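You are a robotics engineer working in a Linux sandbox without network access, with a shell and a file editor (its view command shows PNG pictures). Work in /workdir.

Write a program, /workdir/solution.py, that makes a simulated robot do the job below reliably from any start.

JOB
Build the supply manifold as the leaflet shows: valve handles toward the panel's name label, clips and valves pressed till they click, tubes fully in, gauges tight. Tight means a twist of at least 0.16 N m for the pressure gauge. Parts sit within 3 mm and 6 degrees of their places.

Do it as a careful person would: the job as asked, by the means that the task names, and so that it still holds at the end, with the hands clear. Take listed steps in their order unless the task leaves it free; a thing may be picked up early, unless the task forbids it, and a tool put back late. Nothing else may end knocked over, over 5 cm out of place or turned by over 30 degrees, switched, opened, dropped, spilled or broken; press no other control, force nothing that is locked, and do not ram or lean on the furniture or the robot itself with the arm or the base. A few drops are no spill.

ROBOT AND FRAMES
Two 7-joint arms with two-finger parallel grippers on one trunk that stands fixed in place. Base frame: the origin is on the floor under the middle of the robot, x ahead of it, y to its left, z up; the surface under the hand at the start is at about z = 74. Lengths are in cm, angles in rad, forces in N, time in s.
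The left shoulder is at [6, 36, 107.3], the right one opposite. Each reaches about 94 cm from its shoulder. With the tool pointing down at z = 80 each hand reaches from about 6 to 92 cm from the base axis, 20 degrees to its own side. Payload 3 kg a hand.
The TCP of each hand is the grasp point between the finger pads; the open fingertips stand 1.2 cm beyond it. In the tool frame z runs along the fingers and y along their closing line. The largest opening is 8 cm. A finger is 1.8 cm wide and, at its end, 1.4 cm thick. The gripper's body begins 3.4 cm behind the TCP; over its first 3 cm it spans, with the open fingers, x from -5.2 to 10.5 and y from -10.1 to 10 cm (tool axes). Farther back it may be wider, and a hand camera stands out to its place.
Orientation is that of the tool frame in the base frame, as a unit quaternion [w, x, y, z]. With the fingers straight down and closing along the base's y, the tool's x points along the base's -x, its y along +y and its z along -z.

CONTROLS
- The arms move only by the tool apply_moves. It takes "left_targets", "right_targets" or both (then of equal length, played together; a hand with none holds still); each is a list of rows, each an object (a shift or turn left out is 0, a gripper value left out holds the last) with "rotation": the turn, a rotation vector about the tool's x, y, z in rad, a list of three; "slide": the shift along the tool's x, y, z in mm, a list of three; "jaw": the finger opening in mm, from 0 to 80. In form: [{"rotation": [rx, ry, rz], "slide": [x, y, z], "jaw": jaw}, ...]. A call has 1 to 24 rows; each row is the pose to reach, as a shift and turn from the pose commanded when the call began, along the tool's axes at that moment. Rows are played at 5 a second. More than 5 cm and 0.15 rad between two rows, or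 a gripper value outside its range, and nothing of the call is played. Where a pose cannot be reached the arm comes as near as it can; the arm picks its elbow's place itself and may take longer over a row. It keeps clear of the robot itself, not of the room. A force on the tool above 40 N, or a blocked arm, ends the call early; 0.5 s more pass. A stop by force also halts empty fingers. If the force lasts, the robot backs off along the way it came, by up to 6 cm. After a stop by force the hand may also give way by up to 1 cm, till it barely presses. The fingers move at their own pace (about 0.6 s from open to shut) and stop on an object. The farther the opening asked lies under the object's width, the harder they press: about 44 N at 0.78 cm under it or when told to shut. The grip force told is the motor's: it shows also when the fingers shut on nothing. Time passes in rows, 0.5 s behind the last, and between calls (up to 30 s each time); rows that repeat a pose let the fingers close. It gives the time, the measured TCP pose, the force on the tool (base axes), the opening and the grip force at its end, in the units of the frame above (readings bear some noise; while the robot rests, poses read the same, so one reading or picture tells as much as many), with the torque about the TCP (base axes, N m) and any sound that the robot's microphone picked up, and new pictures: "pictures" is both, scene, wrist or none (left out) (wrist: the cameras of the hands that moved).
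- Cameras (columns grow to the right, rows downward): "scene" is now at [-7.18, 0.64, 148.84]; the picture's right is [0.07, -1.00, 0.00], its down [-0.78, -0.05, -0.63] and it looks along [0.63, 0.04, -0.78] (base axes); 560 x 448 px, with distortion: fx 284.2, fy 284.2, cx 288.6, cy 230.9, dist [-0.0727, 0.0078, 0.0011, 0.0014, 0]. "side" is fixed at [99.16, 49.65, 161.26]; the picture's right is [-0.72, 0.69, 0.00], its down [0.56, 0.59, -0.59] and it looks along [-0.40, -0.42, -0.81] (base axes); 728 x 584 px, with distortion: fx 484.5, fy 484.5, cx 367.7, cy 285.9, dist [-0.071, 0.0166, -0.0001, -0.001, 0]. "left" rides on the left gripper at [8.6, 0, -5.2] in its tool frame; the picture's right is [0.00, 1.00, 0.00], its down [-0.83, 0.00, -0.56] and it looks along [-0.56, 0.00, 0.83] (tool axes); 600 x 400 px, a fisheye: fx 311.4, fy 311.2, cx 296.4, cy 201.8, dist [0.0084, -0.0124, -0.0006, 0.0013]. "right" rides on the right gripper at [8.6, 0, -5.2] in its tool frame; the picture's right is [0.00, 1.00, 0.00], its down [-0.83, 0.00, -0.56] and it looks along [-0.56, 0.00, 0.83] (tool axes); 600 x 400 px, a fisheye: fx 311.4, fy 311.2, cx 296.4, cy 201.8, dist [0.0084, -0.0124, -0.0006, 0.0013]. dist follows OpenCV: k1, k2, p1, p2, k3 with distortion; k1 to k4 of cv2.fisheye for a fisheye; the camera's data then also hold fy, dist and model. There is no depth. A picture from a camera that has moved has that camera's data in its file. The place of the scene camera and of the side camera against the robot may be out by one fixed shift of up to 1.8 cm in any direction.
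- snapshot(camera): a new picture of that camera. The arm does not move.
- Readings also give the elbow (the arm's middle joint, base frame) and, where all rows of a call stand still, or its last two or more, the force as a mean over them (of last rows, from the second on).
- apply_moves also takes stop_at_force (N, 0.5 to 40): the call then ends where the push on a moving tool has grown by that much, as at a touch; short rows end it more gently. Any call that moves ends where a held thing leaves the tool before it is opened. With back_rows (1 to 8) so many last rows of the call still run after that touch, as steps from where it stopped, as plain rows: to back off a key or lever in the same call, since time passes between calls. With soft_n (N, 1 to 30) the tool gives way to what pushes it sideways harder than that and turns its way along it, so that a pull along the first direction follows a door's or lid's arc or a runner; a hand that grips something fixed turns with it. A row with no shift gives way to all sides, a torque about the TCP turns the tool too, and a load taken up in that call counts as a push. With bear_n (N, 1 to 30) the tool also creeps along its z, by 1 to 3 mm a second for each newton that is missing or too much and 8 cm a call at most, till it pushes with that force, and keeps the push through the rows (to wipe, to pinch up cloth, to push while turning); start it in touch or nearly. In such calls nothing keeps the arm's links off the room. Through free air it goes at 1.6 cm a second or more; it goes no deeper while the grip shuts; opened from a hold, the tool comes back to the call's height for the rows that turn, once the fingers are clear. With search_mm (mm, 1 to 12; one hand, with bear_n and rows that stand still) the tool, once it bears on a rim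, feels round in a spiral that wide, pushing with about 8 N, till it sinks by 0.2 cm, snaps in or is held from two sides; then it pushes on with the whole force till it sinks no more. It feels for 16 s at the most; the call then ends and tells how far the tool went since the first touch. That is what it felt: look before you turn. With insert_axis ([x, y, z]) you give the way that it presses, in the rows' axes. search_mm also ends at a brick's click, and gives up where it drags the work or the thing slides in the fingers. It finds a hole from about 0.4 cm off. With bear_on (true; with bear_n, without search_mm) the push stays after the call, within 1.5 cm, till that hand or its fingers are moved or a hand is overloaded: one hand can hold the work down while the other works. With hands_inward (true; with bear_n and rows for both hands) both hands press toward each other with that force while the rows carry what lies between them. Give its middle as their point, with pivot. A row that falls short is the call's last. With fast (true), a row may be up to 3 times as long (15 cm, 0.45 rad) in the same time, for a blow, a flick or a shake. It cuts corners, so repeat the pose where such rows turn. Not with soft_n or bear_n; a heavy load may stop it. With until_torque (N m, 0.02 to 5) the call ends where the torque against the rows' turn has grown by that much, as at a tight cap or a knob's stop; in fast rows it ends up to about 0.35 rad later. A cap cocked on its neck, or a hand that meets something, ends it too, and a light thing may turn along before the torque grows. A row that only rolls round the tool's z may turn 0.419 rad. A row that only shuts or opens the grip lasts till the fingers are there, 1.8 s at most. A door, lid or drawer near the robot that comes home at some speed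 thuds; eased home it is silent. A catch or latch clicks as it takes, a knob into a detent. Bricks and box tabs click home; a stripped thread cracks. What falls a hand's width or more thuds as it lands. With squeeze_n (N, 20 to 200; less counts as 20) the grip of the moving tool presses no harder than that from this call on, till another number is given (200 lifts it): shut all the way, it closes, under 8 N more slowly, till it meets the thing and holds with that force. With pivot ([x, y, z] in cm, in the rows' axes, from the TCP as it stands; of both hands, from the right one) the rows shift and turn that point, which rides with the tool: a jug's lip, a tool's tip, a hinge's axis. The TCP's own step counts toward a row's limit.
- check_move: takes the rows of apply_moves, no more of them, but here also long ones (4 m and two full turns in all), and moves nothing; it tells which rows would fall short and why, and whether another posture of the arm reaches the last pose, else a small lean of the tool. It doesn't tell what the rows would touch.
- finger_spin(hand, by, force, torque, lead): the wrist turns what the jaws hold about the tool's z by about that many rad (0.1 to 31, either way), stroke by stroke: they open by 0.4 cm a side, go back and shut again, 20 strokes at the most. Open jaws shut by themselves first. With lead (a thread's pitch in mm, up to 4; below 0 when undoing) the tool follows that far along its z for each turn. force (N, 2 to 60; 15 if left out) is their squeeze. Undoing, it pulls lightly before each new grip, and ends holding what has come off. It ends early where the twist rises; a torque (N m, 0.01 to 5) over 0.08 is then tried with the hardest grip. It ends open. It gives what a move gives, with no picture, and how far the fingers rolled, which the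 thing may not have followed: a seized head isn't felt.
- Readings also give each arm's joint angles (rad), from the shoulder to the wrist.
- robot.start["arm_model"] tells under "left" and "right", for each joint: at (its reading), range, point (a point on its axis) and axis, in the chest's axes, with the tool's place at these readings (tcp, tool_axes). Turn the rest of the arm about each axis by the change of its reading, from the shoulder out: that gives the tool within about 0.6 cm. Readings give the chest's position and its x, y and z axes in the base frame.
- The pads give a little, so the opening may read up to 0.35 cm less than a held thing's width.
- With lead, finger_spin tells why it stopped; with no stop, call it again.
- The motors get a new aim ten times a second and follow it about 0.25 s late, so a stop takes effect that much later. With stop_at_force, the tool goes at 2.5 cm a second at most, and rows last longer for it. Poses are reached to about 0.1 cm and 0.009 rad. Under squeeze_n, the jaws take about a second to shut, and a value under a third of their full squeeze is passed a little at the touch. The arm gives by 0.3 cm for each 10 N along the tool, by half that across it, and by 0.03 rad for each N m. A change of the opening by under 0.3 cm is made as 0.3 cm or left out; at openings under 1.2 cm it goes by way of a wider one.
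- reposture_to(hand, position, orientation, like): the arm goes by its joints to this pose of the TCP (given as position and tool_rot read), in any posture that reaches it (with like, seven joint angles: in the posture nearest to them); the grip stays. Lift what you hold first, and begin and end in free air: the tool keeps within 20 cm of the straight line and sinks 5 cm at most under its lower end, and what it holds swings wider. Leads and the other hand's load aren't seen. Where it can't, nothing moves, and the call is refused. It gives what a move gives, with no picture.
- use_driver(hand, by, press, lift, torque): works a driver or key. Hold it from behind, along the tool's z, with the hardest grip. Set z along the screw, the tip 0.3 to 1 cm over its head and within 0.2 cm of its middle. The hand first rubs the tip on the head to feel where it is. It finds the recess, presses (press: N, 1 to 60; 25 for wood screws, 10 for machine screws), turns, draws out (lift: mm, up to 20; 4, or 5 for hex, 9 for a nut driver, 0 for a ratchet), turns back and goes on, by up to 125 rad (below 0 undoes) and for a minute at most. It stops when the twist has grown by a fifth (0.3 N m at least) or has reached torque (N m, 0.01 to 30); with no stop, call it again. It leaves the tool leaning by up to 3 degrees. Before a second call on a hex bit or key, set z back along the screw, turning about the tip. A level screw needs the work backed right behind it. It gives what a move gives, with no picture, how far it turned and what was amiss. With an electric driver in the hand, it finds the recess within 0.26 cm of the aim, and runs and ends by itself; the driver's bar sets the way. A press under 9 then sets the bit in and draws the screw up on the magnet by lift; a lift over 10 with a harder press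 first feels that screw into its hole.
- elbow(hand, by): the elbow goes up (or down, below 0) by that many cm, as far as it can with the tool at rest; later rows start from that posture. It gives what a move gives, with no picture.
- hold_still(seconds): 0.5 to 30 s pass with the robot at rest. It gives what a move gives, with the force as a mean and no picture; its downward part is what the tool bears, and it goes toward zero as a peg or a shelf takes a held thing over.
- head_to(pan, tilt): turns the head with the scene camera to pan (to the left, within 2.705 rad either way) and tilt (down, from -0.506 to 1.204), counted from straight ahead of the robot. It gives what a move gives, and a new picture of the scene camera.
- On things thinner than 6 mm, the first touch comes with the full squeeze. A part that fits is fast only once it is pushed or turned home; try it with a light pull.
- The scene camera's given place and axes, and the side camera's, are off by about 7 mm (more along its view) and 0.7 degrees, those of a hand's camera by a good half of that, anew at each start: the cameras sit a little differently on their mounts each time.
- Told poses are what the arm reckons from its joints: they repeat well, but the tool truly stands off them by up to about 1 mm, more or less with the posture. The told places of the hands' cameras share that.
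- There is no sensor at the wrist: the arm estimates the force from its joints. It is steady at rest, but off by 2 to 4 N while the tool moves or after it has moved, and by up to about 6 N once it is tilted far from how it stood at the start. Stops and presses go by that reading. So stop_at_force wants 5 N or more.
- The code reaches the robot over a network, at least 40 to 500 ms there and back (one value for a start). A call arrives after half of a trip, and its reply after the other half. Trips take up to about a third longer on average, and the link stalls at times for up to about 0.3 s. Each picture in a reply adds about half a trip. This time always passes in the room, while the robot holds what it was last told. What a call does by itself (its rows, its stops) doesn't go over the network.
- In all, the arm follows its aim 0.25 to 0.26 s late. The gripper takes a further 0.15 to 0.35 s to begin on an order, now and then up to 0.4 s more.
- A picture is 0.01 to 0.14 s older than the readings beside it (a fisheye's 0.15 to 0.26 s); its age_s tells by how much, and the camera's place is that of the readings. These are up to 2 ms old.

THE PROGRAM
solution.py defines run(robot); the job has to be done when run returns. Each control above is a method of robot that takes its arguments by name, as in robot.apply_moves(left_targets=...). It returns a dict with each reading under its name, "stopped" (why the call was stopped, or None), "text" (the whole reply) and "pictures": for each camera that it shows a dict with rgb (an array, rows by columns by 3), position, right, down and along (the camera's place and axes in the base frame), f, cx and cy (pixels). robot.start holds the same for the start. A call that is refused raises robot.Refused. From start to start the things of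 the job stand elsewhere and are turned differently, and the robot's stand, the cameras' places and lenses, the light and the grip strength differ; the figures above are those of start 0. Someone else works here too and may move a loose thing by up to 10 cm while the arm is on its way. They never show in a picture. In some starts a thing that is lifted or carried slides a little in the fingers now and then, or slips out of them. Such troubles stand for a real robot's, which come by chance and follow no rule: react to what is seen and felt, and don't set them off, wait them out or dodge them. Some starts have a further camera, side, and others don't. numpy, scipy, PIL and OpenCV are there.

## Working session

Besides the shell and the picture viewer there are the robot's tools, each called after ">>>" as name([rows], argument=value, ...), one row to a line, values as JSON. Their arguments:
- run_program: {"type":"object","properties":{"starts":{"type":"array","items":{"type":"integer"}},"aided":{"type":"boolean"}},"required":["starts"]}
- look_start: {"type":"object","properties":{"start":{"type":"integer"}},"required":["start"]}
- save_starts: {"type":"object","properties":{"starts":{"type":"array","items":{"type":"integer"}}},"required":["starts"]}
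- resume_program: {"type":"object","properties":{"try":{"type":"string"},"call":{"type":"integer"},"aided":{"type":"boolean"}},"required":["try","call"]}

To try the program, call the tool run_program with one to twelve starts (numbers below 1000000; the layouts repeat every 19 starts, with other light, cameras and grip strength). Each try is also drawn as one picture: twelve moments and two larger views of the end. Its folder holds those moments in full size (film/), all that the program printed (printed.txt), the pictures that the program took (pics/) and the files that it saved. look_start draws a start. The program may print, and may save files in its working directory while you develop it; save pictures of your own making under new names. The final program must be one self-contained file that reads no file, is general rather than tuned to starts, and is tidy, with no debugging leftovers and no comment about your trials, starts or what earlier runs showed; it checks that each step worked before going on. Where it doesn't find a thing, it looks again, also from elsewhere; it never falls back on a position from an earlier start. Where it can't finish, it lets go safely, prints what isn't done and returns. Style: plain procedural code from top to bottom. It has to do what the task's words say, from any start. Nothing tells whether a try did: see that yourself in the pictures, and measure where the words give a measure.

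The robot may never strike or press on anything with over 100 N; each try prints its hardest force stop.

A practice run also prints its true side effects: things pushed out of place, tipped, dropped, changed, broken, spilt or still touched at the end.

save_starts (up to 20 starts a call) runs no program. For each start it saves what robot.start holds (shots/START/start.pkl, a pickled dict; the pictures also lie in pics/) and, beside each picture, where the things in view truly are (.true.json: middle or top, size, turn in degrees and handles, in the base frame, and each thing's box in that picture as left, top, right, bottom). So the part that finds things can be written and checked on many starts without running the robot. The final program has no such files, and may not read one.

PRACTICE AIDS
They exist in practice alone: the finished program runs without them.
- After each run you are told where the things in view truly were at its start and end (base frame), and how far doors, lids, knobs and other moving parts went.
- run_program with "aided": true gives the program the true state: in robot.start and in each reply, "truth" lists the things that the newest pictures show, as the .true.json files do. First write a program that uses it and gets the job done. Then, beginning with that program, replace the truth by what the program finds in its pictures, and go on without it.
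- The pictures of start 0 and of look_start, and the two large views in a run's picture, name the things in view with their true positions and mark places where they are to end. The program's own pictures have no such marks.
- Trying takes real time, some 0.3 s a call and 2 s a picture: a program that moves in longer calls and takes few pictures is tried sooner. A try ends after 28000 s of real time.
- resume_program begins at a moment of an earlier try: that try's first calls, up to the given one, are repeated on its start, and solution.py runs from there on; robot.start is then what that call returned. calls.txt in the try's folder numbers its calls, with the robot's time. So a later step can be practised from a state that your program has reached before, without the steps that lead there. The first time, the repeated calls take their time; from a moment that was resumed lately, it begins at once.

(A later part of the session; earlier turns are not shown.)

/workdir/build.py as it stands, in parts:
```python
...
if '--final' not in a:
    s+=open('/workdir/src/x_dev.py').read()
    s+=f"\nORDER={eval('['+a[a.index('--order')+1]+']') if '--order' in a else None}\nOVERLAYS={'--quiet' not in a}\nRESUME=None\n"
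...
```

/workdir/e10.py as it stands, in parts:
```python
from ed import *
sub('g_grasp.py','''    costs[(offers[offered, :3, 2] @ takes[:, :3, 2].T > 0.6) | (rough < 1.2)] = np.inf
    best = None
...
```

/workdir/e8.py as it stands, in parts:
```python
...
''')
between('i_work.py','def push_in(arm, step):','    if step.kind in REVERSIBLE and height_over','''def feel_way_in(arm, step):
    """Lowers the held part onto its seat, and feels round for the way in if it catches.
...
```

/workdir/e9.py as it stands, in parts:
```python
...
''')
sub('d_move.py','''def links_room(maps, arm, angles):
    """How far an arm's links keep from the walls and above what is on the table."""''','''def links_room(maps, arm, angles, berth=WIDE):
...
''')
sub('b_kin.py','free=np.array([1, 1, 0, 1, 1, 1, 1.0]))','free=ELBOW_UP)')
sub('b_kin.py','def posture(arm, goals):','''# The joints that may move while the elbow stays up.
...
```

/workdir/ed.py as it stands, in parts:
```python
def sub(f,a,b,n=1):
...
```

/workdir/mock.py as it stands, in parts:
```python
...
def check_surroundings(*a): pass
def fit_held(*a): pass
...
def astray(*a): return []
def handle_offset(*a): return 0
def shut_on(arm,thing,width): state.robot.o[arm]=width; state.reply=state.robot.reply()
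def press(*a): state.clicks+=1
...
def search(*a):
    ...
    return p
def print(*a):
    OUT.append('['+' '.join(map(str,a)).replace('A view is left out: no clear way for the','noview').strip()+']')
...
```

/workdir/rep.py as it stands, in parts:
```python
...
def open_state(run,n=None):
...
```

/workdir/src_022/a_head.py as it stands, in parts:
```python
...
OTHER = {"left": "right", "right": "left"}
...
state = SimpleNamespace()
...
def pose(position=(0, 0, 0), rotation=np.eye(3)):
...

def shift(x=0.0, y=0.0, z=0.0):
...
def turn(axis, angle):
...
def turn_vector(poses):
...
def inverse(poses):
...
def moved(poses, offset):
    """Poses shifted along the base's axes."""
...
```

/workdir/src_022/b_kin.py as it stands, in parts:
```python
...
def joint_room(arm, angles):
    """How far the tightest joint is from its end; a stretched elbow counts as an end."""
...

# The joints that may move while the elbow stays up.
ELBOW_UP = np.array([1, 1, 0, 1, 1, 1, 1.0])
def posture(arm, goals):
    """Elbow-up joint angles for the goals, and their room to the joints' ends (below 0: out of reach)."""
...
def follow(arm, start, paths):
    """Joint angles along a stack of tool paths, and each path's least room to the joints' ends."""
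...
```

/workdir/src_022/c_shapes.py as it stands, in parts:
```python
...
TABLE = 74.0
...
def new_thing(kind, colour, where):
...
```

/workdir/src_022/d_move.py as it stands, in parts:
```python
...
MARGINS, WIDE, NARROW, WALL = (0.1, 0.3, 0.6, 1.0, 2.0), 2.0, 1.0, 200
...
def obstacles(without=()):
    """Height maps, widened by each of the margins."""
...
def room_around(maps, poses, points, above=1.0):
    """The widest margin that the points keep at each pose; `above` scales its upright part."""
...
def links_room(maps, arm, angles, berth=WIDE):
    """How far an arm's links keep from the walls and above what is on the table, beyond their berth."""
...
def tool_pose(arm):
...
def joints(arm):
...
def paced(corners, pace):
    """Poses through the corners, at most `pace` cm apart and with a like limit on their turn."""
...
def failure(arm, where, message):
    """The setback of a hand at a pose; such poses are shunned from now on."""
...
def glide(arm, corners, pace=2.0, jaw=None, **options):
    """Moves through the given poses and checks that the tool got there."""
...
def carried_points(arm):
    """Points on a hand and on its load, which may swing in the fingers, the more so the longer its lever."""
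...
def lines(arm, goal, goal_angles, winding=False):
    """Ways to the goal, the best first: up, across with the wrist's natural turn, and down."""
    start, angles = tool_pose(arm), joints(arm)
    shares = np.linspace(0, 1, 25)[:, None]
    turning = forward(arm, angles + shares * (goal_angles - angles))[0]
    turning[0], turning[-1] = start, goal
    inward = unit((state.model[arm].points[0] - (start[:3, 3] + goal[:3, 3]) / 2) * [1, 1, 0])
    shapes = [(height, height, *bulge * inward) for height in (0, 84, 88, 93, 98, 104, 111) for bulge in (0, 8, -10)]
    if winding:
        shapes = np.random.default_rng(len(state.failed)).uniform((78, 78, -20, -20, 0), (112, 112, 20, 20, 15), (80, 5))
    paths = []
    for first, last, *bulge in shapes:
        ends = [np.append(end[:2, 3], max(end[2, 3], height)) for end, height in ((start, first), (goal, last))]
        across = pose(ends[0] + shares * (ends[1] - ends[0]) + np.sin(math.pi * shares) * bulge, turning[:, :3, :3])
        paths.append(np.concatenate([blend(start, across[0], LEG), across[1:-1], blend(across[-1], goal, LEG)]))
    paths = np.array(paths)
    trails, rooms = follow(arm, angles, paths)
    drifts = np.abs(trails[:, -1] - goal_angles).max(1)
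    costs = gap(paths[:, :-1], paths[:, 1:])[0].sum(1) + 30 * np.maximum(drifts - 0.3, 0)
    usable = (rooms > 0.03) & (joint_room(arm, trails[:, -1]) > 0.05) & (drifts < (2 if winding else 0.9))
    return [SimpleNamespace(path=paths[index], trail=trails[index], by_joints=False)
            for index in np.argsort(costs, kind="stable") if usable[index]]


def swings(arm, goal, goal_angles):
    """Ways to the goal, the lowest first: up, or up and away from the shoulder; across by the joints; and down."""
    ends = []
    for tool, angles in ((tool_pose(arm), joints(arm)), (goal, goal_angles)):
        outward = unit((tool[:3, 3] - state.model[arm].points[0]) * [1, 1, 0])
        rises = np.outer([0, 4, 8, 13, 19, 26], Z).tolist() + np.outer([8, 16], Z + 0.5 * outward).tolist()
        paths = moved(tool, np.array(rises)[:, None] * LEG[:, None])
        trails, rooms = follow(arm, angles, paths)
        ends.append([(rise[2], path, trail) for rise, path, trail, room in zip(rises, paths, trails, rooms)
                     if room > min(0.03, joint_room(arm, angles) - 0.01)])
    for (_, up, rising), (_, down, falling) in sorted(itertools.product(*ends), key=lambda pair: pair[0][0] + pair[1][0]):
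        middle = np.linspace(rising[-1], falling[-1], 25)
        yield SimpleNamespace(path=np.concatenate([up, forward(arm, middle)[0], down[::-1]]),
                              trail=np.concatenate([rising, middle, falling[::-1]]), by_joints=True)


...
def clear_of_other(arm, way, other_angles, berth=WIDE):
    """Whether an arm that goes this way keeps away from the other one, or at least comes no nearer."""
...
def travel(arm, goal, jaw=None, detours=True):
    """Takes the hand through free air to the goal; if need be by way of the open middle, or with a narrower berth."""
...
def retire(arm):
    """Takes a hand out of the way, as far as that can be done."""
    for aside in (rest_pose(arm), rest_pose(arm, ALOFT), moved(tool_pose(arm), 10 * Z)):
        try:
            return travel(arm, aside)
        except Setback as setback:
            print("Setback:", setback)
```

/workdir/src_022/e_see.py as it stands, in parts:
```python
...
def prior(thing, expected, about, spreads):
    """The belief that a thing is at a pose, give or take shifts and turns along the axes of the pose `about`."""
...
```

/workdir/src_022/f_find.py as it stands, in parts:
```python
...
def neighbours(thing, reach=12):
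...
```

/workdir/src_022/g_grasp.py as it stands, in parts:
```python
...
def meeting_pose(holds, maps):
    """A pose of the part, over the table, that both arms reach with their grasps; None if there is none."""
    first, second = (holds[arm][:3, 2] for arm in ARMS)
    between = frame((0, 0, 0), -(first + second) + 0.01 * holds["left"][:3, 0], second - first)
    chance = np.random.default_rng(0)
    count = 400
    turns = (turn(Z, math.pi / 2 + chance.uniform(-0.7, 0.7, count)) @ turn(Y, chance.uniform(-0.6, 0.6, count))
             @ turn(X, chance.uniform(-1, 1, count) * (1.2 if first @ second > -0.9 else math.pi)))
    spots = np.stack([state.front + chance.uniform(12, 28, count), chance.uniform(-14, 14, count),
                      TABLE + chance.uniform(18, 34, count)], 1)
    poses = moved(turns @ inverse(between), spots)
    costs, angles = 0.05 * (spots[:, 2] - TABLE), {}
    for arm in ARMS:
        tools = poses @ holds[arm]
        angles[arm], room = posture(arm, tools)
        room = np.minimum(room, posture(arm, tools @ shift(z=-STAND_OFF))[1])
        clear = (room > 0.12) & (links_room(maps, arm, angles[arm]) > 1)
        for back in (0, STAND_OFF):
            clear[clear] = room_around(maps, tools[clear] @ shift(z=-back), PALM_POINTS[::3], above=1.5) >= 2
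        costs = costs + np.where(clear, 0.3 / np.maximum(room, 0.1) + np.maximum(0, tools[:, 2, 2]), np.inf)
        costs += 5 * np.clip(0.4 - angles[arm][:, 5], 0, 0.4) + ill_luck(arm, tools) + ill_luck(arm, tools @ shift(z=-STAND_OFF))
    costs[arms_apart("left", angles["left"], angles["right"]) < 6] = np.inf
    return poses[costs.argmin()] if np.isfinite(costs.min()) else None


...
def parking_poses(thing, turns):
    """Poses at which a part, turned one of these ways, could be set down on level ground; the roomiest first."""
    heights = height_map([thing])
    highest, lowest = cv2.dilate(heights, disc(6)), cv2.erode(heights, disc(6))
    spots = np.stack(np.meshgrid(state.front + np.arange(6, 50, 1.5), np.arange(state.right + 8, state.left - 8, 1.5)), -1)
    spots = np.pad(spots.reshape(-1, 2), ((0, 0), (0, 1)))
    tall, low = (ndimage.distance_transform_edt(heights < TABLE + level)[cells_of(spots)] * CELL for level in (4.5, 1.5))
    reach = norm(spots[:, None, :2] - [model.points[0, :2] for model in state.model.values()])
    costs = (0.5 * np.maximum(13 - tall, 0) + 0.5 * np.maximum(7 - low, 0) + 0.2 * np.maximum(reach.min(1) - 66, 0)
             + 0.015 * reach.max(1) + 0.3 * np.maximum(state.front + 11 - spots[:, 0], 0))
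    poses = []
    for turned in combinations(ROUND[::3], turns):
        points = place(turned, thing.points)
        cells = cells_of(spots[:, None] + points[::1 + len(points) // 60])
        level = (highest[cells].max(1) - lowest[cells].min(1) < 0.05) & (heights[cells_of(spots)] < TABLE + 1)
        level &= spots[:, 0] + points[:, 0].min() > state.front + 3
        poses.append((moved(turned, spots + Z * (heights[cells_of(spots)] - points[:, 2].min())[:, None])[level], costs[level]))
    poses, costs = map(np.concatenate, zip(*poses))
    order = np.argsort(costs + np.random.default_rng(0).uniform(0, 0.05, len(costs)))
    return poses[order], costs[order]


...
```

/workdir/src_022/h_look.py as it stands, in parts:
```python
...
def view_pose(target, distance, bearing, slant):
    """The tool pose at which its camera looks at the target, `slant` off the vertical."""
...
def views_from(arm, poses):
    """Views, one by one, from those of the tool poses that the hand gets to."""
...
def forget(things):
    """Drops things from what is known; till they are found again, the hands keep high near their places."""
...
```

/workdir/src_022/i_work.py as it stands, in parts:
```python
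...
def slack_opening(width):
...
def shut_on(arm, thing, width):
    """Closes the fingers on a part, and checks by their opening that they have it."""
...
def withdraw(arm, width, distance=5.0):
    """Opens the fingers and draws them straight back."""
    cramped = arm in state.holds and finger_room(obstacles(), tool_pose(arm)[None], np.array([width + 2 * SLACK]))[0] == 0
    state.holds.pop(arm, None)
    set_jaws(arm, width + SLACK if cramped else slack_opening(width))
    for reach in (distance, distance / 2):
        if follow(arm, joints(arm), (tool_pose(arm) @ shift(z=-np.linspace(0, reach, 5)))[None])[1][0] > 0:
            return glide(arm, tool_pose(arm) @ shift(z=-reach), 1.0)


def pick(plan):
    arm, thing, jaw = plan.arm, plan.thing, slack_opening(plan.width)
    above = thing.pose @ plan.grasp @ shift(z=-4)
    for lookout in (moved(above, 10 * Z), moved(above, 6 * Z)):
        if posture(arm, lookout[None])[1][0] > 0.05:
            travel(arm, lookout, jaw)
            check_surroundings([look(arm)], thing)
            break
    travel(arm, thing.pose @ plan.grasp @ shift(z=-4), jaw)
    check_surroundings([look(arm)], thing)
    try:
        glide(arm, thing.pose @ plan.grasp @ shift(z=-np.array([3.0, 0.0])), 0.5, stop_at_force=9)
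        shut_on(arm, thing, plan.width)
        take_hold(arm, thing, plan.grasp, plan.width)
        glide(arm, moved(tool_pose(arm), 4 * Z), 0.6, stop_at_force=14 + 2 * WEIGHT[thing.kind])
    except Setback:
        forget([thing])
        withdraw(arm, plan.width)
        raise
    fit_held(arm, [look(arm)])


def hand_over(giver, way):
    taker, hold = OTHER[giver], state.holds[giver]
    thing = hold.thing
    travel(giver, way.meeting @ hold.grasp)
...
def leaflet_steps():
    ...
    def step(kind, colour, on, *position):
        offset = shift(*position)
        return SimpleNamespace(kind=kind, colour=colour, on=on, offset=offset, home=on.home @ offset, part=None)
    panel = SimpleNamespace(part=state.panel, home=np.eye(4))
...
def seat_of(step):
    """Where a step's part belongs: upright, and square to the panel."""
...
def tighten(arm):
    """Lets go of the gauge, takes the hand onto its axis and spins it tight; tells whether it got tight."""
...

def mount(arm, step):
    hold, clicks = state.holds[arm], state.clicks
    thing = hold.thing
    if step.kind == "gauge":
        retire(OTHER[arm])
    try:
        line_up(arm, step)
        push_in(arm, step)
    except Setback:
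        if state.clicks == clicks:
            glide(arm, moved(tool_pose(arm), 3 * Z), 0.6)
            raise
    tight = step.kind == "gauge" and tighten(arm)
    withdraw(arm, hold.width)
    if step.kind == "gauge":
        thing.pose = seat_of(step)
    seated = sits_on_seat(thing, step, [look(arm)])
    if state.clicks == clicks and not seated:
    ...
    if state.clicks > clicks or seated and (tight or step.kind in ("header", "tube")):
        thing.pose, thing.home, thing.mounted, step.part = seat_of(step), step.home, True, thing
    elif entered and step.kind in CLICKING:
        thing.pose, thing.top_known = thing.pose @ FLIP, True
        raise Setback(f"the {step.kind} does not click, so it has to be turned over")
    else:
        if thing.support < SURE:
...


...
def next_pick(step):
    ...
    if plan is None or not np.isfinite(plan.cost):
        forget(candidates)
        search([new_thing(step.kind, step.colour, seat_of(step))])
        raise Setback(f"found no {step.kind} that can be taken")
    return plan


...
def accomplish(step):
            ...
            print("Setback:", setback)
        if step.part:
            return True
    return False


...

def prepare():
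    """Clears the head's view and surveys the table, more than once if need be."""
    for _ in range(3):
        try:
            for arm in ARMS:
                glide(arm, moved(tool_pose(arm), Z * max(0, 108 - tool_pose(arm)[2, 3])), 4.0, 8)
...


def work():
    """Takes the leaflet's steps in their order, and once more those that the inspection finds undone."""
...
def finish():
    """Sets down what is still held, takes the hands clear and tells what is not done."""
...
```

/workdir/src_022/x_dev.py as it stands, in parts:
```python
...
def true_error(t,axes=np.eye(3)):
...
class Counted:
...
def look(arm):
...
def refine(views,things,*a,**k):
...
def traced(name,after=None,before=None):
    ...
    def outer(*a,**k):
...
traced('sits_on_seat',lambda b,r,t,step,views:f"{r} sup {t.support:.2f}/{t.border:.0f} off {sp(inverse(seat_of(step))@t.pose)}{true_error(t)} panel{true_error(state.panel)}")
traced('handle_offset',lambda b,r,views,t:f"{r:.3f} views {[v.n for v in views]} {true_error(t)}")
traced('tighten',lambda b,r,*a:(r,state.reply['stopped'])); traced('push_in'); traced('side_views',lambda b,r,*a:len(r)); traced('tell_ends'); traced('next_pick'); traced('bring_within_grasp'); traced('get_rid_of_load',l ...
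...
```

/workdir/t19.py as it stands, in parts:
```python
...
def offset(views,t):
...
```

```bash
cd /workdir && awk '/== checkpoint 221/{p=1} /== checkpoint 252/{p=0} p' runs/022_start447/log.txt | uniq -c | sed 's/ M=\[[^]]*\]//; s/ F=\[[^]]*\]//' | cut -c1-230 | head -34; echo; awk '/== checkpoint 536/{p=1} /== checkpoint 624/{p=0} p' runs/022_start447/log.txt | grep -E '^(fit_held|!!|side|line_up|sits|mount|pick)|stopped' | cut -c1-250
```

```text
      1 == checkpoint 221
      1 plan_step: 0.2s cost 3.0 clip at [ 45.09 -34.08  75.56] r[-21.6   5.7 144.6] left w5.80 grasp [-0.45  0.    1.  ] r[180.   0.   0.] lean 17 way None mounting True goal [44.77  7.06 80.4 ] r[  0.  -0. 173.]
      1   #222 423.6 apply r 15r [ 312.2 -124.6 -430.3] 0.5 j-1  -> p=[36.91, -35.98, 133.99] o=2.48 g=0.1 q=[0.36, -0.69, -0.2, 1.99, -0.13, 1.83, 0.17] ap=47 | 
      1   #223 425.2 repos r  {'position': [36.91, -35.98, 133.99], 'orientation': [0.0, -0.0, 1.0, -0.0], 'like': [0.0, -0.67, 0.0, 1.99, -0.0, 1.82, -0.0]} -> p=[36.86, -35.96, 134.0] o=2.48 g=0.0 q=[0.0, -0.67, 0.0, 1.99, -0.0,
      1   #224 430.0 apply l 20r [ -75.8 -695.7  194. ] 0.66 j67.0  -> p=[44.18, -33.57, 90.52] o=6.75 g=0.0 q=[0.78, 0.9, 0.46, 1.27, -0.67, 0.85, 0.84] ap=12 | 
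      1   #225 432.6 repos l  {'position': [44.18, -33.57, 90.52], 'orientation': [0.14, 0.29, 0.95, -0.04], 'like': [1.09, 0.84, 0.0, 1.3, -0.22, 0.76, 0.64]} -> p=[44.17, -33.57, 90.38] o=6.75 g=0.1 q=[1.09, 0.84, 0.0, 1.3, -0.2
      1   #226 look left pic 227
      1 astray: t0.92/42 t0.96/36 t0.93/19 v0.80/50 v0.89/76 v0.77/41 c0.94/44 | [-0.15  0.13  0.16] r[6.5 5.3 2.3]
      1   #227 435.6 apply l 4r [21.9 -3.2 94.1] 0.14 j67.0  -> p=[44.57, -34.06, 80.89] o=6.75 g=0.1 q=[1.08, 1.12, 0.02, 1.0, -0.18, 0.92, 0.63] ap=12 | 
      1   #228 look left pic 229
      1 astray: t0.72/21 t0.61/8 t0.00/0 v0.73/50 v0.88/81 v0.81/127 c0.98/66 | [ 0.14 -0.08 -0.22] r[ 2.1  9.2 -1.7]
      1   #229 438.6 apply l 14r [-1.7  0.4 44.8] 0.17 j-1 {'stop_at_force': 9} -> p=[45.35, -34.1, 79.37] o=6.75 g=0.1 q=[1.04, 1.46, 0.08, 0.38, -0.09, 1.29, 0.48] ap=15 | left hand out of reach, approached as far as the arm can
      1   #230 440.5 apply l 5r [0. 0. 0.] 0.0 j67.0  -> p=[45.35, -34.11, 79.38] o=6.75 g=0.0 q=[1.04, 1.46, 0.08, 0.38, -0.09, 1.29, 0.48] ap=15 | 
      1 !! pick: the left hand did not get to its aim (it fell short)
      1 !! advance: the left hand did not get to its aim (it fell short)
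      6 !! travel: no clear way for the right hand
      3 !! travel: no clear way for the left hand
      1 fit_panel: sup 0.00/0 moved [0. 0. 0.] r[0. 0. 0.]
      1 astray:  | [0. 0. 0.] r[0. 0. 0.] [0. 0. 0.] r[0. 0. 0.] [0. 0. 0.] r[0. 0. 0.] [0. 0. 0.] r[0. 0. 0.] [0. 0. 0.] r[0. 0. 0.] [0. 0. 0.] r[0. 0. 0.] [0. 0. 0.] r[0. 0. 0.] [0. 0. 0.] r[0. 0. 0.] [0. 0. 0.] r[0. 0. 0.] [0. 
      1 astray:  | 
     18 !! travel: no clear way for the left hand
      1 !! travel: no clear way for the right hand
      1   #231 473.8 apply r 12r [-184.6  268.7  266. ] 0.42 j-1  -> p=[55.42, -9.11, 107.4] o=2.48 g=0.0 q=[0.2, 0.13, 0.3, 1.87, -0.02, 1.29, 0.12] ap=11 | 
      1   #232 look right pic 233
      1   #233 477.6 apply r 12r [-24.9 105.8 108.4] 1.3 j-1  -> p=[52.13, 0.94, 96.33] o=2.48 g=0.0 q=[0.4, 0.26, 0.27, 2.04, 0.03, 0.85, 1.54] ap=5 | 
      1   #234 look right pic 235
      1   #235 485.0 apply r 10r [-34.1 -56.7  -3.2] 1.1 j-1  -> p=[49.82, -5.24, 96.28] o=2.48 g=0.0 q=[0.27, 0.16, 0.34, 2.16, -0.01, 0.93, 0.41] ap=3 | 
      1   #236 look right pic 237
      1   #237 488.9 apply r 12r [-45.9 -61.1  -5.3] 1.3 j-1  -> p=[55.52, -10.34, 96.37] o=2.48 g=0.0 q=[0.14, 0.2, 0.37, 2.12, -0.2, 0.9, -0.87] ap=5 | 
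      1   #238 490.6 repos r  {'position': [55.52, -10.34, 96.37], 'orientation': [-0.03, -0.68, 0.73, -0.03], 'like': [0.5, 0.18, 0.0, 2.12, -0.11, 0.89, -0.93]} -> p=[55.49, -10.33, 96.34] o=2.48 g=0.0 q=[0.48, 0.18, 0.01, 2.12,
      1   #239 look right pic 240
      1   #240 494.4 apply r 12r [-46.4 -61.6  -3.7] 1.3 j-1  -> p=[61.99, -6.1, 96.36] o=2.48 g=0.1 q=[0.35, 0.35, 0.17, 1.91, -0.19, 0.84, -2.17] ap=8 | 
      1   #241 look right pic 242
      1   #242 497.8 apply r 9r [132.1 272.6   2.1] 0.21 j-1  -> p=[65.28, -36.23, 97.48] o=2.48 g=0.1 q=[-0.07, 0.22, 0.07, 2.06, -0.02, 0.82, -2.99] ap=7 | 

fit_held: tube sup 0.55 moved in tool [-0.    0.02  0.05] r[0.1 0.5 0. ] now [59.86 27.19 82.62] r[  0.9  -0.  173.1] T[err [-0.06  0.02 -2.32] dyaw -102 tilt 1/0 z 80.3]
pick: DONE
fit_held: tube sup 0.55 moved in tool [0.08 0.05 1.71] r[ 0.1  3.9 -0. ] now [53.56 -3.03 91.3 ] r[ -5.3  -3.2 173.6] DOUBT T[err [ 0.04  0.05 -0.5 ] dyaw 33 tilt 4/0 z 90.8]
!! travel: no clear way for the right hand
side_views: 2
fit_held: tube sup 0.92 moved in tool [0.28 0.02 0.34] r[ 0.  -4.9 -0.1] now [53.58 -3.03 90.96] r[  1.5   0.2 173.6] T[err [ 0.06  0.06 -0.16] dyaw 33 tilt 1/0 z 90.8]
fit_held: tube sup 0.94 moved in tool [-0.02  0.03  0.07] r[ 0.  -0.3  0.1] now [53.36 -3.03 90.33] r[  0.3   0.3 173. ] T[err [ 0.04  0.05 -0.13] dyaw 33 tilt 0/1 z 90.2]
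fit_held: tube sup 0.94 moved in tool [ 0.02 -0.01  0.02] r[ 0.  -0.1 -0. ] now [53.4  -3.01 90.42] r[  0.4   0.3 173.1] T[err [ 0.09  0.05 -0.12] dyaw 33 tilt 0/1 z 90.3]
line_up: DONE
fit_held: tube sup 0.93 moved in tool [-0.07 -0.01 -0.01] r[ 0.1 -0.2 -0. ] now [53.37 -3.02 88.07] r[ -0.4   0.2 173.1] T[err [ 0.06  0.05 -0.07] dyaw 33 tilt 0/0 z 88.0]
sits_on_seat: True sup 0.88/51 off [ 0.03  0.04 -0.  ] r[-0.2  0.2  0. ] T[err [ 0.07 -0.03  0.04] dyaw 33 tilt 0/0 z 88.0] panel T[err [-0.03 -0.04  0.03] dyaw 0 tilt 0/0 z 77.4]
mount: DONE tube off seat [0. 0. 0.] r[0. 0. 0.] in panel [ 2.39  4.99 13.97] r[0. 0. 0.] t=1433.8
fit_held: tube sup 0.67 moved in tool [ 0.13 -0.    0.17] r[0.3 4.9 0. ] now [45.84 26.67 82.48] r[ -0.2   7.4 172.3] T[err [ 0.14  0.04 -0.78] dyaw -99 tilt 5/0 z 81.7]
pick: DONE
fit_held: tube sup 0.81 moved in tool [0.03 0.03 0.03] r[-0.2 -1.4 -0. ] now [58.92 -3.56 92.93] r[ -1.5  -0.4 173.5] T[err [ 0.24  0.11 -0.75] dyaw -9 tilt 1/4 z 92.2]
fit_held: tube sup 0.81 moved in tool [-0.04 -0.01 -0.21] r[ 0.3 -3.6 -0. ] now [58.73 -3.46 90.83] r[ -5.9   0.4 173.4] T[err [ 0.12  0.02 -0.94] dyaw -9 tilt 4/4 z 89.9]
fit_held: tube sup 0.80 moved in tool [-0.04 -0.02  0.03] r[-0.3  0.8  0. ] now [58.71 -3.49 90.78] r[  0.9  -0.7 172.8] T[err [ 0.2   0.09 -0.88] dyaw -9 tilt 1/2 z 89.9]
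fit_held: tube sup 0.82 moved in tool [-0.07  0.01 -0.03] r[-0.2 -0.9  0. ] now [58.67 -3.45 90.8 ] r[ -1.6  -0.1 173.1] T[err [ 0.12  0.04 -0.9 ] dyaw -9 tilt 1/3 z 89.9]
fit_held: tube sup 0.85 moved in tool [ 0.02  0.02 -0.  ] r[-0.3 -0.8  0. ] now [58.64 -3.47 90.77] r[ -1.2  -1.2 173.5] T[err [ 0.18  0.12 -0.87] dyaw -9 tilt 1/3 z 89.9]
  #598 1483.6 apply r 2r [ 0.5 -0.3  3.4] 0.02 j-1 {'stop_at_force': 9} -> p=[58.38, -3.45, 91.04] F=[-1.9, 0.8, 3.9] M=[0.03, -0.18, 0.05] o=1.57 g=32.7 q=[0.53, 0.41, 0.03, 1.94, -0.01, 0.82, 0.68] ap=32 | stopped in row 2 (right hand): the force o
!! line_up: the right hand did not get to its aim (stopped in row 2 (right hand): the force on the tool changed by as much as was asked; the commanded pose now lies on the row's line, as far along as the tool got)
!! mount: the right hand did not get to its aim (stopped in row 2 (right hand): the force on the tool changed by as much as was asked; the commanded pose now lies on the row's line, as far along as the tool got)
!! advance: the right hand did not get to its aim (stopped in row 2 (right hand): the force on the tool changed by as much as was asked; the commanded pose now lies on the row's line, as far along as the tool got)
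fit_held: tube sup 0.87 moved in tool [-0.15 -0.02 -0.  ] r[ 0.7 -3.6  0. ] now [58.77 -3.44 92.92] r[ -5.1  -1.8 173. ] T[err [ 0.01  0.07 -0.42] dyaw -39 tilt 4/9 z 92.5]
!! travel: no clear way for the left hand
side_views: 2
fit_held: tube sup 0.87 moved in tool [-0.05 -0.    0.22] r[-0.1 -2.6 -0. ] now [58.85 -3.41 92.72] r[ -8.4  -3.7 172.7] T[err [ 0.01  0.1  -0.22] dyaw -39 tilt 6/9 z 92.5]
fit_held: tube sup 0.86 moved in tool [ 0.2   0.02 -0.  ] r[-0.1 -2.  -0.1] now [58.57 -3.6  90.45] r[ -3.   -1.8 173.1] T[err [ 0.15  0.05 -0.23] dyaw -39 tilt 2/3 z 90.2]
fit_held: tube sup 0.91 moved in tool [-0.04 -0.03 -0.  ] r[0.2 0.4 0.1] now [58.7  -3.64 90.44] r[  0.8   0.7 173. ] T[err [ 0.1   0.09 -0.23] dyaw -39 tilt 1/1 z 90.2]
line_up: DONE
  #612 1511.9 apply r 9r [-4.1  0.  24.7] 0.0 j-1 {'stop_at_force': 8} -> p=[58.68, -3.63, 89.17] F=[-0.6, 0.0, 0.1] M=[0.24, -0.23, 0.13] o=1.57 g=32.9 q=[0.45, 0.51, 0.11, 1.8, -0.04, 1.0, 0.17] ap=23 | stopped in row 9 (right hand): the force on t
fit_held: tube sup 0.90 moved in tool [0.01 0.02 0.01] r[-0.2  1.3 -0.1] now [58.56 -3.67 88.2 ] r[  1.8   0.6 173.2] T[err [ 0.06  0.04 -0.2 ] dyaw -39 tilt 1/1 z 88.0]
sits_on_seat: True sup 0.96/57 off [0.15 0.08 0.  ] r[-0.  -0.2  0.1] T[err [-0.09  0.06  0.04] dyaw -39 tilt 0/0 z 88.0] panel T[err [-0.03  0.03  0.02] dyaw 0 tilt 0/0 z 77.4]
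mount: DONE tube off seat [0. 0. 0.] r[0. 0. 0.] in panel [-2.93  4.98 13.97] r[0. 0. 0.] t=1527.2
```

```bash
cd /workdir && cat > e11.py <<'E'
from ed import *
sub('d_move.py','''    usable = (rooms > 0.03) & (joint_room''','''    usable = (rooms > room_to_keep(arm, angles)) & (joint_room''')
sub('d_move.py','''                     if room > min(0.03, joint_room(arm, angles) - 0.01)])''','''                     if room > room_to_keep(arm, angles)])''')
sub('b_kin.py','''# The joints that may move''','''def room_to_keep(arm, angles):
    """The room that a way from these angles must leave: a little, or at least as much as they have."""
    return min(0.03, joint_room(arm, angles) - 0.02)


# The joints that may move''')
sub('i_work.py','''        if follow(arm, joints(arm), (tool_pose(arm) @ shift(z=-np.linspace(0, reach, 5)))[None])[1][0] > 0:
            return glide(arm, tool_pose(arm) @ shift(z=-reach), 1.0)
''','''        path = tool_pose(arm) @ shift(z=-np.linspace(0, reach, 5))
        if follow(arm, joints(arm), path[None])[1][0] > room_to_keep(arm, joints(arm)) - 0.03:
            return glide(arm, path[-1], 1.0)
''')
sub('i_work.py','''    check_surroundings([look(arm)], thing)
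    try:
''','''    check_surroundings([look(arm)], thing)
    if posture(arm, (thing.pose @ plan.grasp)[None])[1][0] < 0:
        raise failure(arm, tool_pose(arm), f"the {thing.kind} lies out of the {arm} hand's reach")
    try:
''')
sub('i_work.py','''def mount(arm, step):''','''def handle_angle(arm, step):
    """How far a mounted valve is turned from its right direction, by views from three sides."""
    valve, seat, views = step.part, seat_of(step), [look(arm)]
    bearings = math.atan2(*-tool_pose(arm)[1::-1, 0]) + np.array([0.8, -0.8, -1.6, 1.6, 0.0])
    poses = np.concatenate([view_pose(seat[:3, 3], distance, bearings, 0.45) for distance in (21, 26)])
    views += itertools.islice(views_from(arm, poses), 2)
    refine(views, [valve], neighbours(valve), (7, 5, 4, 3), [prior(valve, seat, seat, [0.1, 0.1, 0.1, 0.015, 0.015, 0.1])])
    angle, valve.pose = turn_vector(inverse(seat) @ valve.pose)[2], seat
    return angle


def square_up(arm, step, grip, width):
    """Checks that a valve's handle points toward the label; if not, grips the valve again as before and turns it."""
    for _ in range(3):
        angle = handle_angle(arm, step)
        if abs(angle) < 0.045:
            return
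        travel(arm, grip @ shift(z=-4), slack_opening(width))
        try:
            glide(arm, grip, 0.5, stop_at_force=9)
            shut_on(arm, step.part, width)
            grip = seat_of(step) @ turn(Z, -angle) @ inverse(seat_of(step)) @ grip
            glide(arm, grip, 0.3)
        finally:
            withdraw(arm, width)
    print(f"A {step.colour} valve's handle may not point squarely toward the label.")


def mount(arm, step):''')
sub('i_work.py','''    tight = step.kind == "gauge" and tighten(arm)
''','''    grip, tight = tool_pose(arm), step.kind == "gauge" and tighten(arm)
''')
sub('i_work.py','''seat_of(step), step.home, True, thing
''','''seat_of(step), step.home, True, thing
        if step.kind == "valve":
            square_up(arm, step, grip, hold.width)
''')
s=open('src/x_dev.py').read()
s=s.replace("traced('handle_offset'","traced('handle_angle',lambda b,r,arm,step:f'{np.degrees(r):.1f} {true_error(step.part)}'); traced('square_up')\ntraced('handle_offset'")
open('src/x_dev.py','w').write(s)
s=open('mock.py').read().replace("def handle_offset(*a): return 0","def handle_offset(*a): return 0\ndef refine(*a): pass")
open('mock.py','w').write(s)
E
python3 e11.py; cat > x1.py <<'E'
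_line_up=line_up
def line_up(arm,step):
    _line_up(arm,step)
    if step.kind=='valve':
        c=state.holds[arm].thing.pose; glide(arm,c@turn(Z,0.11 if step.offset[0,3]>-5 else -0.09)@inverse(c)@tool_pose(arm),0.5)
E
grep -v '^  #' runs/022_start439/log.txt | grep -E '^(== check|mount:)' | sed -n '14,30p' | cut -c1-60; export OMP_NUM_THREADS=1 OPENBLAS_NUM_THREADS=1; (NOTOUR=1 V=1 python3 mock.py 10 5 > a.txt 2>&1 & NOTOUR=1 V=1 python3 mock.py 2 7 > b.txt 2>&1; wait); cat a.txt b.txt | sed 's/Setback: //g; s/no clear way for the/noway/g' | cut -c1-320
```

```text
mount: DONE gauge off seat [0. 0. 0.] r[0. 0. 0.] in panel [
== checkpoint 257
mount: DONE gauge off seat [0. 0. 0.] r[0. 0. 0.] in panel [
== checkpoint 281
== checkpoint 324
mount: DONE valve off seat [0. 0. 0.] r[0. 0. 0.] in panel [
== checkpoint 379
mount: DONE valve off seat [0. 0. 0.] r[0. 0. 0.] in panel [
== checkpoint 424
mount: DONE valve off seat [0. 0. 0.] r[0. 0. 0.] in panel [
== checkpoint 464
mount: DONE tube off seat [0. 0. 0.] r[0. 0. 0.] in panel [ 
== checkpoint 498
mount: DONE tube off seat [0. 0. 0.] r[0. 0. 0.] in panel [-
== checkpoint 529
mount: DONE tube off seat [0. 0. 0.] r[0. 0. 0.] in panel [-
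== checkpoint 561
  FAIL noway left hand ['next_pick', 'tell_ends', 'views_from', 'travel'] from [ 52.  22. 102.] [ 0.28 -0.14  0.02  2.37  0.    0.91  0.29] to [63. 49. 85.] [-0.37  0.59  0.    1.82  0.58  1.13  0.7 ] [1.14] holds [] other [ 37. -36. 110.]
      | L L L L L L L L L L L L L L | L L L L HL L L L L HL L L L L goal apart [47.4] hands 74.7 room [2. 2.]
10 92s t1081 rep42/14 wall6.4 ap3.6 room0.07 tL8/15>(47,41) gR5/0h1.9 vL6/15h2.1 vL6/3h2.5 vL6/3h3.6 vL7/1h2.8 vR8/3h2.6 tR11/0>(47,23) tR10/15>(62,22) vR7/10h2.4
5 61s t824 rep21/10 wall6.2 ap3.5 room0.13 cR6/15 vL6/17h2.0 vL8/10h1.9 vL9/17h2.8 vR7/30h2.3 vR9/16h1.5
2 70s t803 rep27/5 wall4.9 ap4.7 room0.06 hL5/29 hR8/0 vL7/17h2.2 vL7/31h2.3 vL10/24h1.4 vL11/9h1.4
7 77s t970 rep27/6 wall3.0 ap4.2 room0.11 hL6/0>(55,-10) cL6/15>(54,-8) gL6/30h2.0 vL7/1h2.9 vL8/45>(54,-8) vR10/16h1.4 vR7/17h2.5 tR10/0>(55,12) vR10/11h1.4
```

```bash
cd /workdir && python3 build.py --quiet --resume 022_start439 281 --order 8,9,10 --extra x1.py && ls runs/022_start439/state0281.pkl && sed -n '279,283p' runs/022_start439/calls.txt | cut -c1-120
```

```text
2560 lines
runs/022_start439/state0281.pkl
279 684.7 s apply_moves
280 686.7 s apply_moves
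281 686.8 s snapshot
282 690.3 s apply_moves
283 693.3 s apply_moves
```

>>> resume_program(try="022_start439", call=281, aided=true)

```text
start 439: the program ran to its end; ended at 2517 s after 1148 calls; force stops 0; side effects: pm hot valve on the floor; picture: runs/023_start439/film.png
truly, at the start (base frame, cm): manifold panel middle [56.7, -6.7, 77.4], turned -87.0 degrees; red ended header middle [55.9, 40.4, 77.0], turned 176.0 degrees; red tube middle [41.0, 21.6, 78.6], turned -89.0 degrees; red tube middle [48.0, 21.7, 78.6], turned -89.0 degrees; red tube middle [55.0, 21.8, 78.6], turned -89.0 degrees; blue ended header middle [52.2, -46.4, 77.5], turned 1.0 degrees; blue tube middle [41.4, -33.8, 78.6], turned -89.0 degrees; blue tube middle [48.4, -33.7, 78.6], turned -89.0 degrees; blue tube middle [55.4, -33.6, 78.6], turned -89.0 degrees; red handled valve middle [36.1, 26.4, 75.8], turned -165.0 degrees; red handled valve middle [58.6, 20.0, 76.1], turned 88.0 degrees; red handled valve middle [55.1, 30.6, 76.1], turned -159.0 degrees; pressure gauge middle [66.0, 19.7, 77.0], turned 115.0 degrees; bracket clip middle [41.0, 14.3, 75.5], turned -120.0 degrees; bracket clip middle [60.2, 14.4, 75.5], turned 85.0 degrees; blue handled valve middle [40.7, -23.0, 75.2], turned 99.0 degrees
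truly, at the end (base frame, cm): manifold panel middle [56.7, -6.7, 77.4], turned -87.0 degrees; red ended header middle [61.6, -6.5, 79.4], turned -87.0 degrees; red tube middle [41.0, 21.6, 78.6], turned -89.0 degrees; red tube middle [48.0, 21.7, 78.6], turned -89.0 degrees; red tube middle [55.0, 21.8, 78.6], turned -89.0 degrees; blue ended header middle [52.8, -6.8, 79.4], turned -87.0 degrees; blue tube middle [41.4, -33.8, 78.6], turned -89.0 degrees; blue tube middle [48.4, -33.7, 78.6], turned -89.0 degrees; blue tube middle [55.4, -33.6, 78.6], turned -89.0 degrees; red handled valve middle [39.8, -21.5, 1.2], turned -83.0 degrees; red handled valve middle [60.8, -3.6, 83.3], turned -88.0 degrees; red handled valve middle [61.1, -9.0, 83.3], turned -86.0 degrees; pressure gauge middle [53.2, -14.8, 82.3], turned 87.0 degrees; bracket clip middle [62.3, -18.6, 80.4], turned -86.0 degrees; bracket clip middle [61.0, 5.7, 80.4], turned 93.0 degrees; blue handled valve middle [40.7, -23.0, 75.2], turned 99.0 degrees
Setback: the left hand did not get to its aim (stopped in row 4 (left hand): the held thing left the tool; the commanded pose is now the measured one)
Setback: found no valve that can be taken
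Setback: found no valve that can be taken
Setback: found no valve that can be taken
Setback: found no valve that can be taken
Setback: found no valve that can be taken
Setback: found no valve that can be taken
Setback: found no valve that can be taken
Setback: found no valve that can be taken
Setback: found no valve that can be taken
Setback: found no valve that can be taken
Setback: found no valve that can be taken
Setback: found no valve that can be taken
Setback: found no valve that can be taken
Setback: found no valve that can be taken
Not mounted: red valve, red tube, red tube, red tube, blue valve, blue valve, blue valve, blue tube, blue tube, blue tube
clock 2516.6 cpu 212 MB 376
```

```bash
cd /workdir && grep -E '^(handle_angle|!! square|mount:)' runs/023_start439/log.txt | cut -c1-200; n=$(grep -n 'left the tool' runs/023_start439/log.txt | head -1 | cut -d: -f1); sed -n "$((n-16)),$((n+1))p" runs/023_start439/log.txt | sed 's/ q=\[[^]]*\]//; s/ M=\[[^]]*\]//' | cut -c1-330; python3 - <<'E'
from rep import *
open_state('022_start439',281); print('front',state.front,'left',state.left,'right',state.right,'back',state.back)
E
```

```text
handle_angle: 5.8  T[err [-0.09  0.21  0.03] dyaw -7 tilt 0/2 z 83.3]
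handle_angle: 0.6  T[err [-0.09  0.11  0.03] dyaw -1 tilt 0/1 z 83.3]
mount: DONE valve off seat [0. 0. 0.] r[0. 0. 0.] in panel [2.48 4.97 9.27] r[0. 0. 0.] t=970.9
handle_angle: 5.0  T[err [-0.03  0.08  0.05] dyaw -4 tilt 0/0 z 83.3]
handle_angle: -0.8  T[err [-0.03  0.08  0.05] dyaw 1 tilt 0/1 z 83.3]
mount: DONE valve off seat [0. 0. 0.] r[0. 0. 0.] in panel [-3.    4.91  9.27] r[0. 0. 0.] t=1093.0
  #299 720.7 apply l 4r [-31.4   0.6  -2.1] 0.29 j-1  -> p=[58.18, 31.87, 86.69] F=[-1.5, 0.5, 1.6] o=5.07 g=0.1 ap=46 | 
  #300 look left pic 301
astray: t0.62/87 t0.81/115 v0.67/135 v0.73/224 | [ 0.    0.01 -0.03] r[ 0.8 -2.2  0.2]
handle_offset: -0.030 views [299, 301]  T[err [ 0.08  0.11 -0.08] dyaw -2 tilt 91/90 z 76.1]
plan_step: 2.9s cost 6.9 valve at [36.55 26.59 76.14] r[ -26.4 -103.5  -90.6] left w2.66 grasp [ 0.48  0.48 -1.72] r[115.4  47.8 -88.5] lean 17 way ('[ 0.  -0.   2.6] r[-90.  155.9   0. ]', 2.0) mounting True goal [61.86 -8.78 83.31] r[ -0.   -0.  -86.9]
  #301 727.7 apply l 15r [174.4  22.2 150.7] 1.48 j36.0  -> p=[36.54, 25.99, 80.62] F=[-0.3, 0.3, 1.6] o=3.57 g=0.0 ap=41 | 
  #302 look left pic 303
astray: t0.89/45 t0.76/6 t0.56/79 v0.82/121 v0.00/0 v0.62/37 | [-0.06  0.02  0.13] r[ 0.  -0.2  0.1]
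  #303 730.4 apply l 9r [ 0.1  0.1 37.8] 0.0 j-1 {'stop_at_force': 9} -> p=[36.91, 24.98, 77.06] F=[-0.3, -0.1, 2.0] o=3.57 g=0.0 ap=43 | 
  #304 732.5 apply l 5r [0. 0. 0.] 0.0 j0.0  -> p=[36.92, 24.98, 77.06] F=[-0.46, 0.87, 2.64] o=2.58 g=34.4 ap=42 | 
  #305 734.1 apply l 5r [0. 0. 0.] 0.0 j0.0  -> p=[36.92, 24.98, 77.06] F=[-0.52, 0.97, 2.7] o=2.58 g=34.0 ap=42 | 
  #306 736.5 apply l 8r [ 11.4  -0.8 -38.3] 0.0 j-1 {'stop_at_force': 16.4} -> p=[36.96, 24.98, 81.03] F=[0.5, 0.6, -1.2] o=2.58 g=33.8 ap=40 | 
  #307 look left pic 308
fit_held: valve sup 0.80 moved in tool [ 0.   -0.01  0.04] r[ 0.2  0.6 -0.2] now [36.55 26.61 80.26] r[ -26.5 -104.   -90. ] T[err [-0.07 -0.04 -0.  ] dyaw -2 tilt 92/90 z 79.8]
pick: DONE
handover left [46.02  4.45 93.28] r[75.8 13.4 11.5] take [ 0.  -0.   2.6] r[-90.  155.9   0. ] 2.598755026585673 2.0794363
  #308 739.4 apply l 15r [109.4 -18.6 -63.6] 1.46 j-1  -> p=[37.3, 24.07, 88.27] F=[0.1, 0.5, 1.6] o=0.0 g=27.1 ap=40 | stopped in row 4 (left hand): the held thing left the tool; the commanded pose is now the measured one
!! travel: the left hand did not get to its aim (stopped in row 4 (left hand): the held thing left the tool; the commanded pose is now the measured one)
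front 31.0 left 64.0 right -76.0 back 118.0
```

View /workdir/runs/023_start439/film.png

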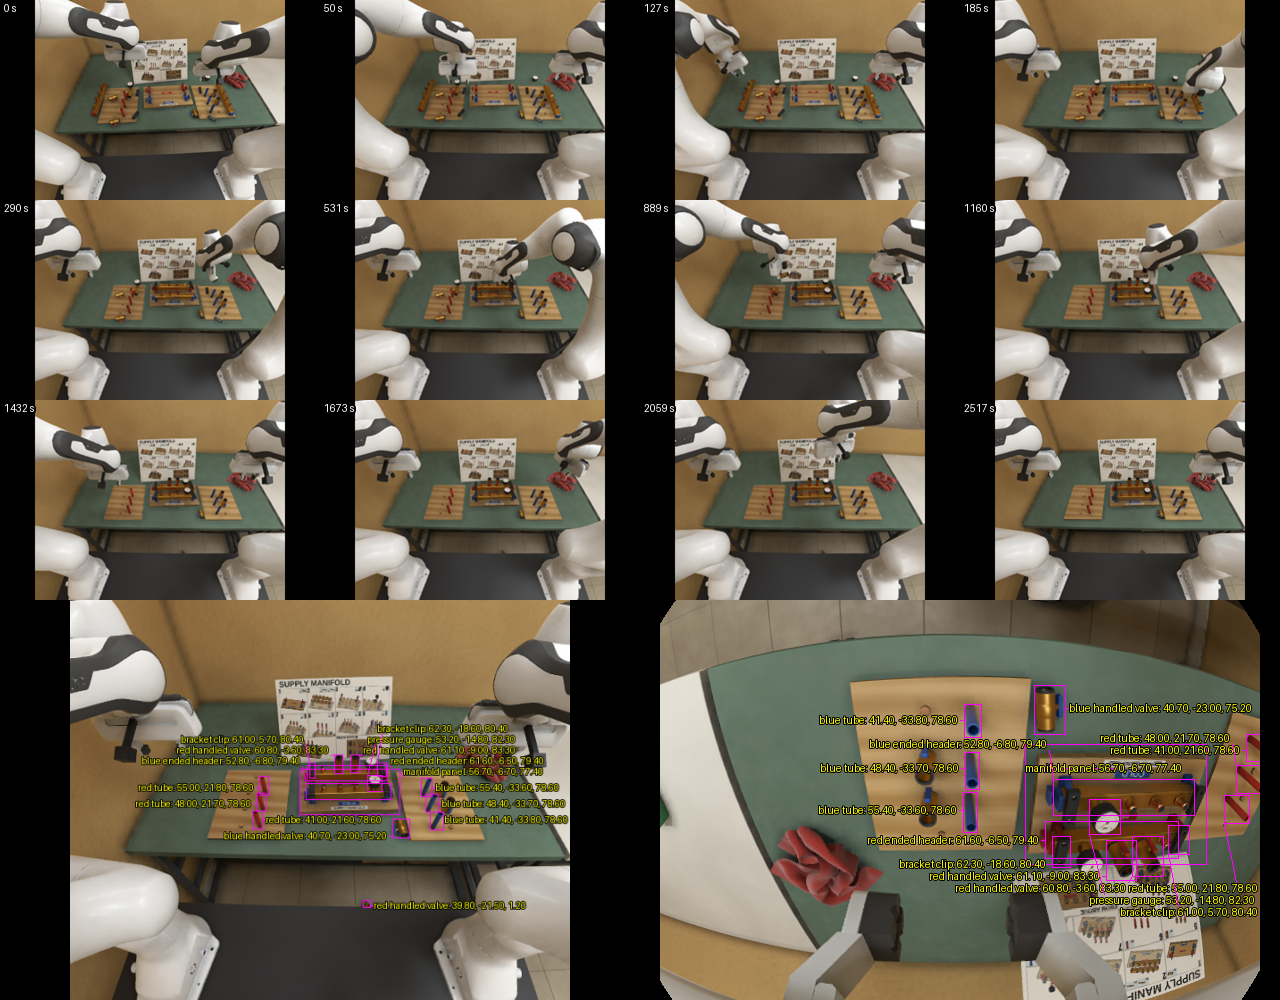

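```bash
cd /workdir && cat > e12.py <<'E'
from ed import *
sub('i_work.py','''def pick(plan):''','''def leave_edge(arm):
    """Carries a part from near the table's front edge low and inward, where there is room for that."""
    here, maps, points = tool_pose(arm), obstacles(), carried_points(arm)
    short = state.front + 14 - state.holds[arm].thing.pose[0, 3]
    for rise, share, aside in itertools.product((0, 1.5, 3), (1, 0.7), (0, 0.5, -0.5, 1, -1)) if short > 2 else ():
        corners = moved(here, np.outer([0, 1, 1], rise * Z) + np.outer([0, 0, 1], share * short * (X + aside * Y)))
        path = paced(corners, 0.5)
        trails, rooms = follow(arm, joints(arm), path[None])
        way, across = SimpleNamespace(path=path, trail=trails[0]), path[path[:, 0, 3] > here[0, 3] + 0.2]
        if (rooms[0] > 0.03 and room_around(maps, across, points).min() >= NARROW
                and links_room(maps, arm, way.trail).min() > 0 and clear_of_other(arm, way, joints(OTHER[arm]))):
            return glide(arm, corners, 1.5)


def pick(plan):''')
sub('i_work.py','''        raise
    fit_held(arm, [look(arm)])


def hand_over''','''        raise
    fit_held(arm, [look(arm)])
    leave_edge(arm)


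def hand_over''')
sub('g_grasp.py','''costs, angles = 0.05 * (spots[:, 2] - TABLE), {}''','''costs, angles = 0.05 * (spots[:, 2] - TABLE) + 0.05 * np.maximum(state.front + 20 - spots[:, 0], 0), {}''')
sub('g_grasp.py','''0.3 * np.maximum(state.front + 11 - spots[:, 0], 0))''','''0.3 * np.maximum(state.front + 13 - spots[:, 0], 0))''')
sub('i_work.py','''        forget(candidates)
        search([new_thing(step.kind, step.colour, seat_of(step))])
''','''        step.searches += 1
        forget(candidates)
        search([new_thing(step.kind, step.colour, seat_of(step))])
''')
sub('i_work.py','''        return SimpleNamespace(kind=kind, colour=colour, on=on, offset=offset, home=on.home @ offset, part=None)''',
'''        return SimpleNamespace(kind=kind, colour=colour, on=on, offset=offset, home=on.home @ offset, part=None,
                               searches=0)''')
sub('i_work.py','''        if step.part:
            return True
    return False
''','''        if step.part or step.searches > 4:
            break
    return step.part is not None
''')
sub('i_work.py','''    prepare()
    work()
    finish()''','''    try:
        prepare()
        work()
    finally:
        finish()''')
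s=open('src/x_dev.py').read()
s=s.replace("traced('square_up')","traced('square_up'); traced('leave_edge',lambda b,r,arm:f'{state.holds[arm].thing.pose[0,3]-state.front:.0f} from edge, went {np.round(tool_pose(arm)[:3,3]-b,1)}',lambda arm:tool_pose(arm)[:3,3])")
open('src/x_dev.py','w').write(s)
s=open('mock.py').read().replace("def print(*a):","""_leave=leave_edge
def leave_edge(arm):
    b=tool_pose(arm)[:3,3]; e=state.holds[arm].thing.pose[0,3]-state.front; _leave(arm)
    if e<12: OUT.append(f"<{state.holds[arm].thing.kind[0]}{e:.0f}:{np.round(tool_pose(arm)[:3,3]-b).astype(int).tolist()}>".replace(' ',''))
def print(*a):""")
open('mock.py','w').write(s)
E
python3 e12.py; export OMP_NUM_THREADS=1 OPENBLAS_NUM_THREADS=1; (NOTOUR=1 python3 mock.py 2 15 0 11 1 3 > a.txt 2>&1 & NOTOUR=1 python3 mock.py 18 12 6 8 9 > b.txt 2>&1; wait); cat a.txt b.txt | sed 's/Setback: //g; s/no clear way for the/noway/g' | cut -c1-420
```

```text
Still running in the background as job /tmp/bash_jobs.1000/37f5771849bd (pid 11216).
```

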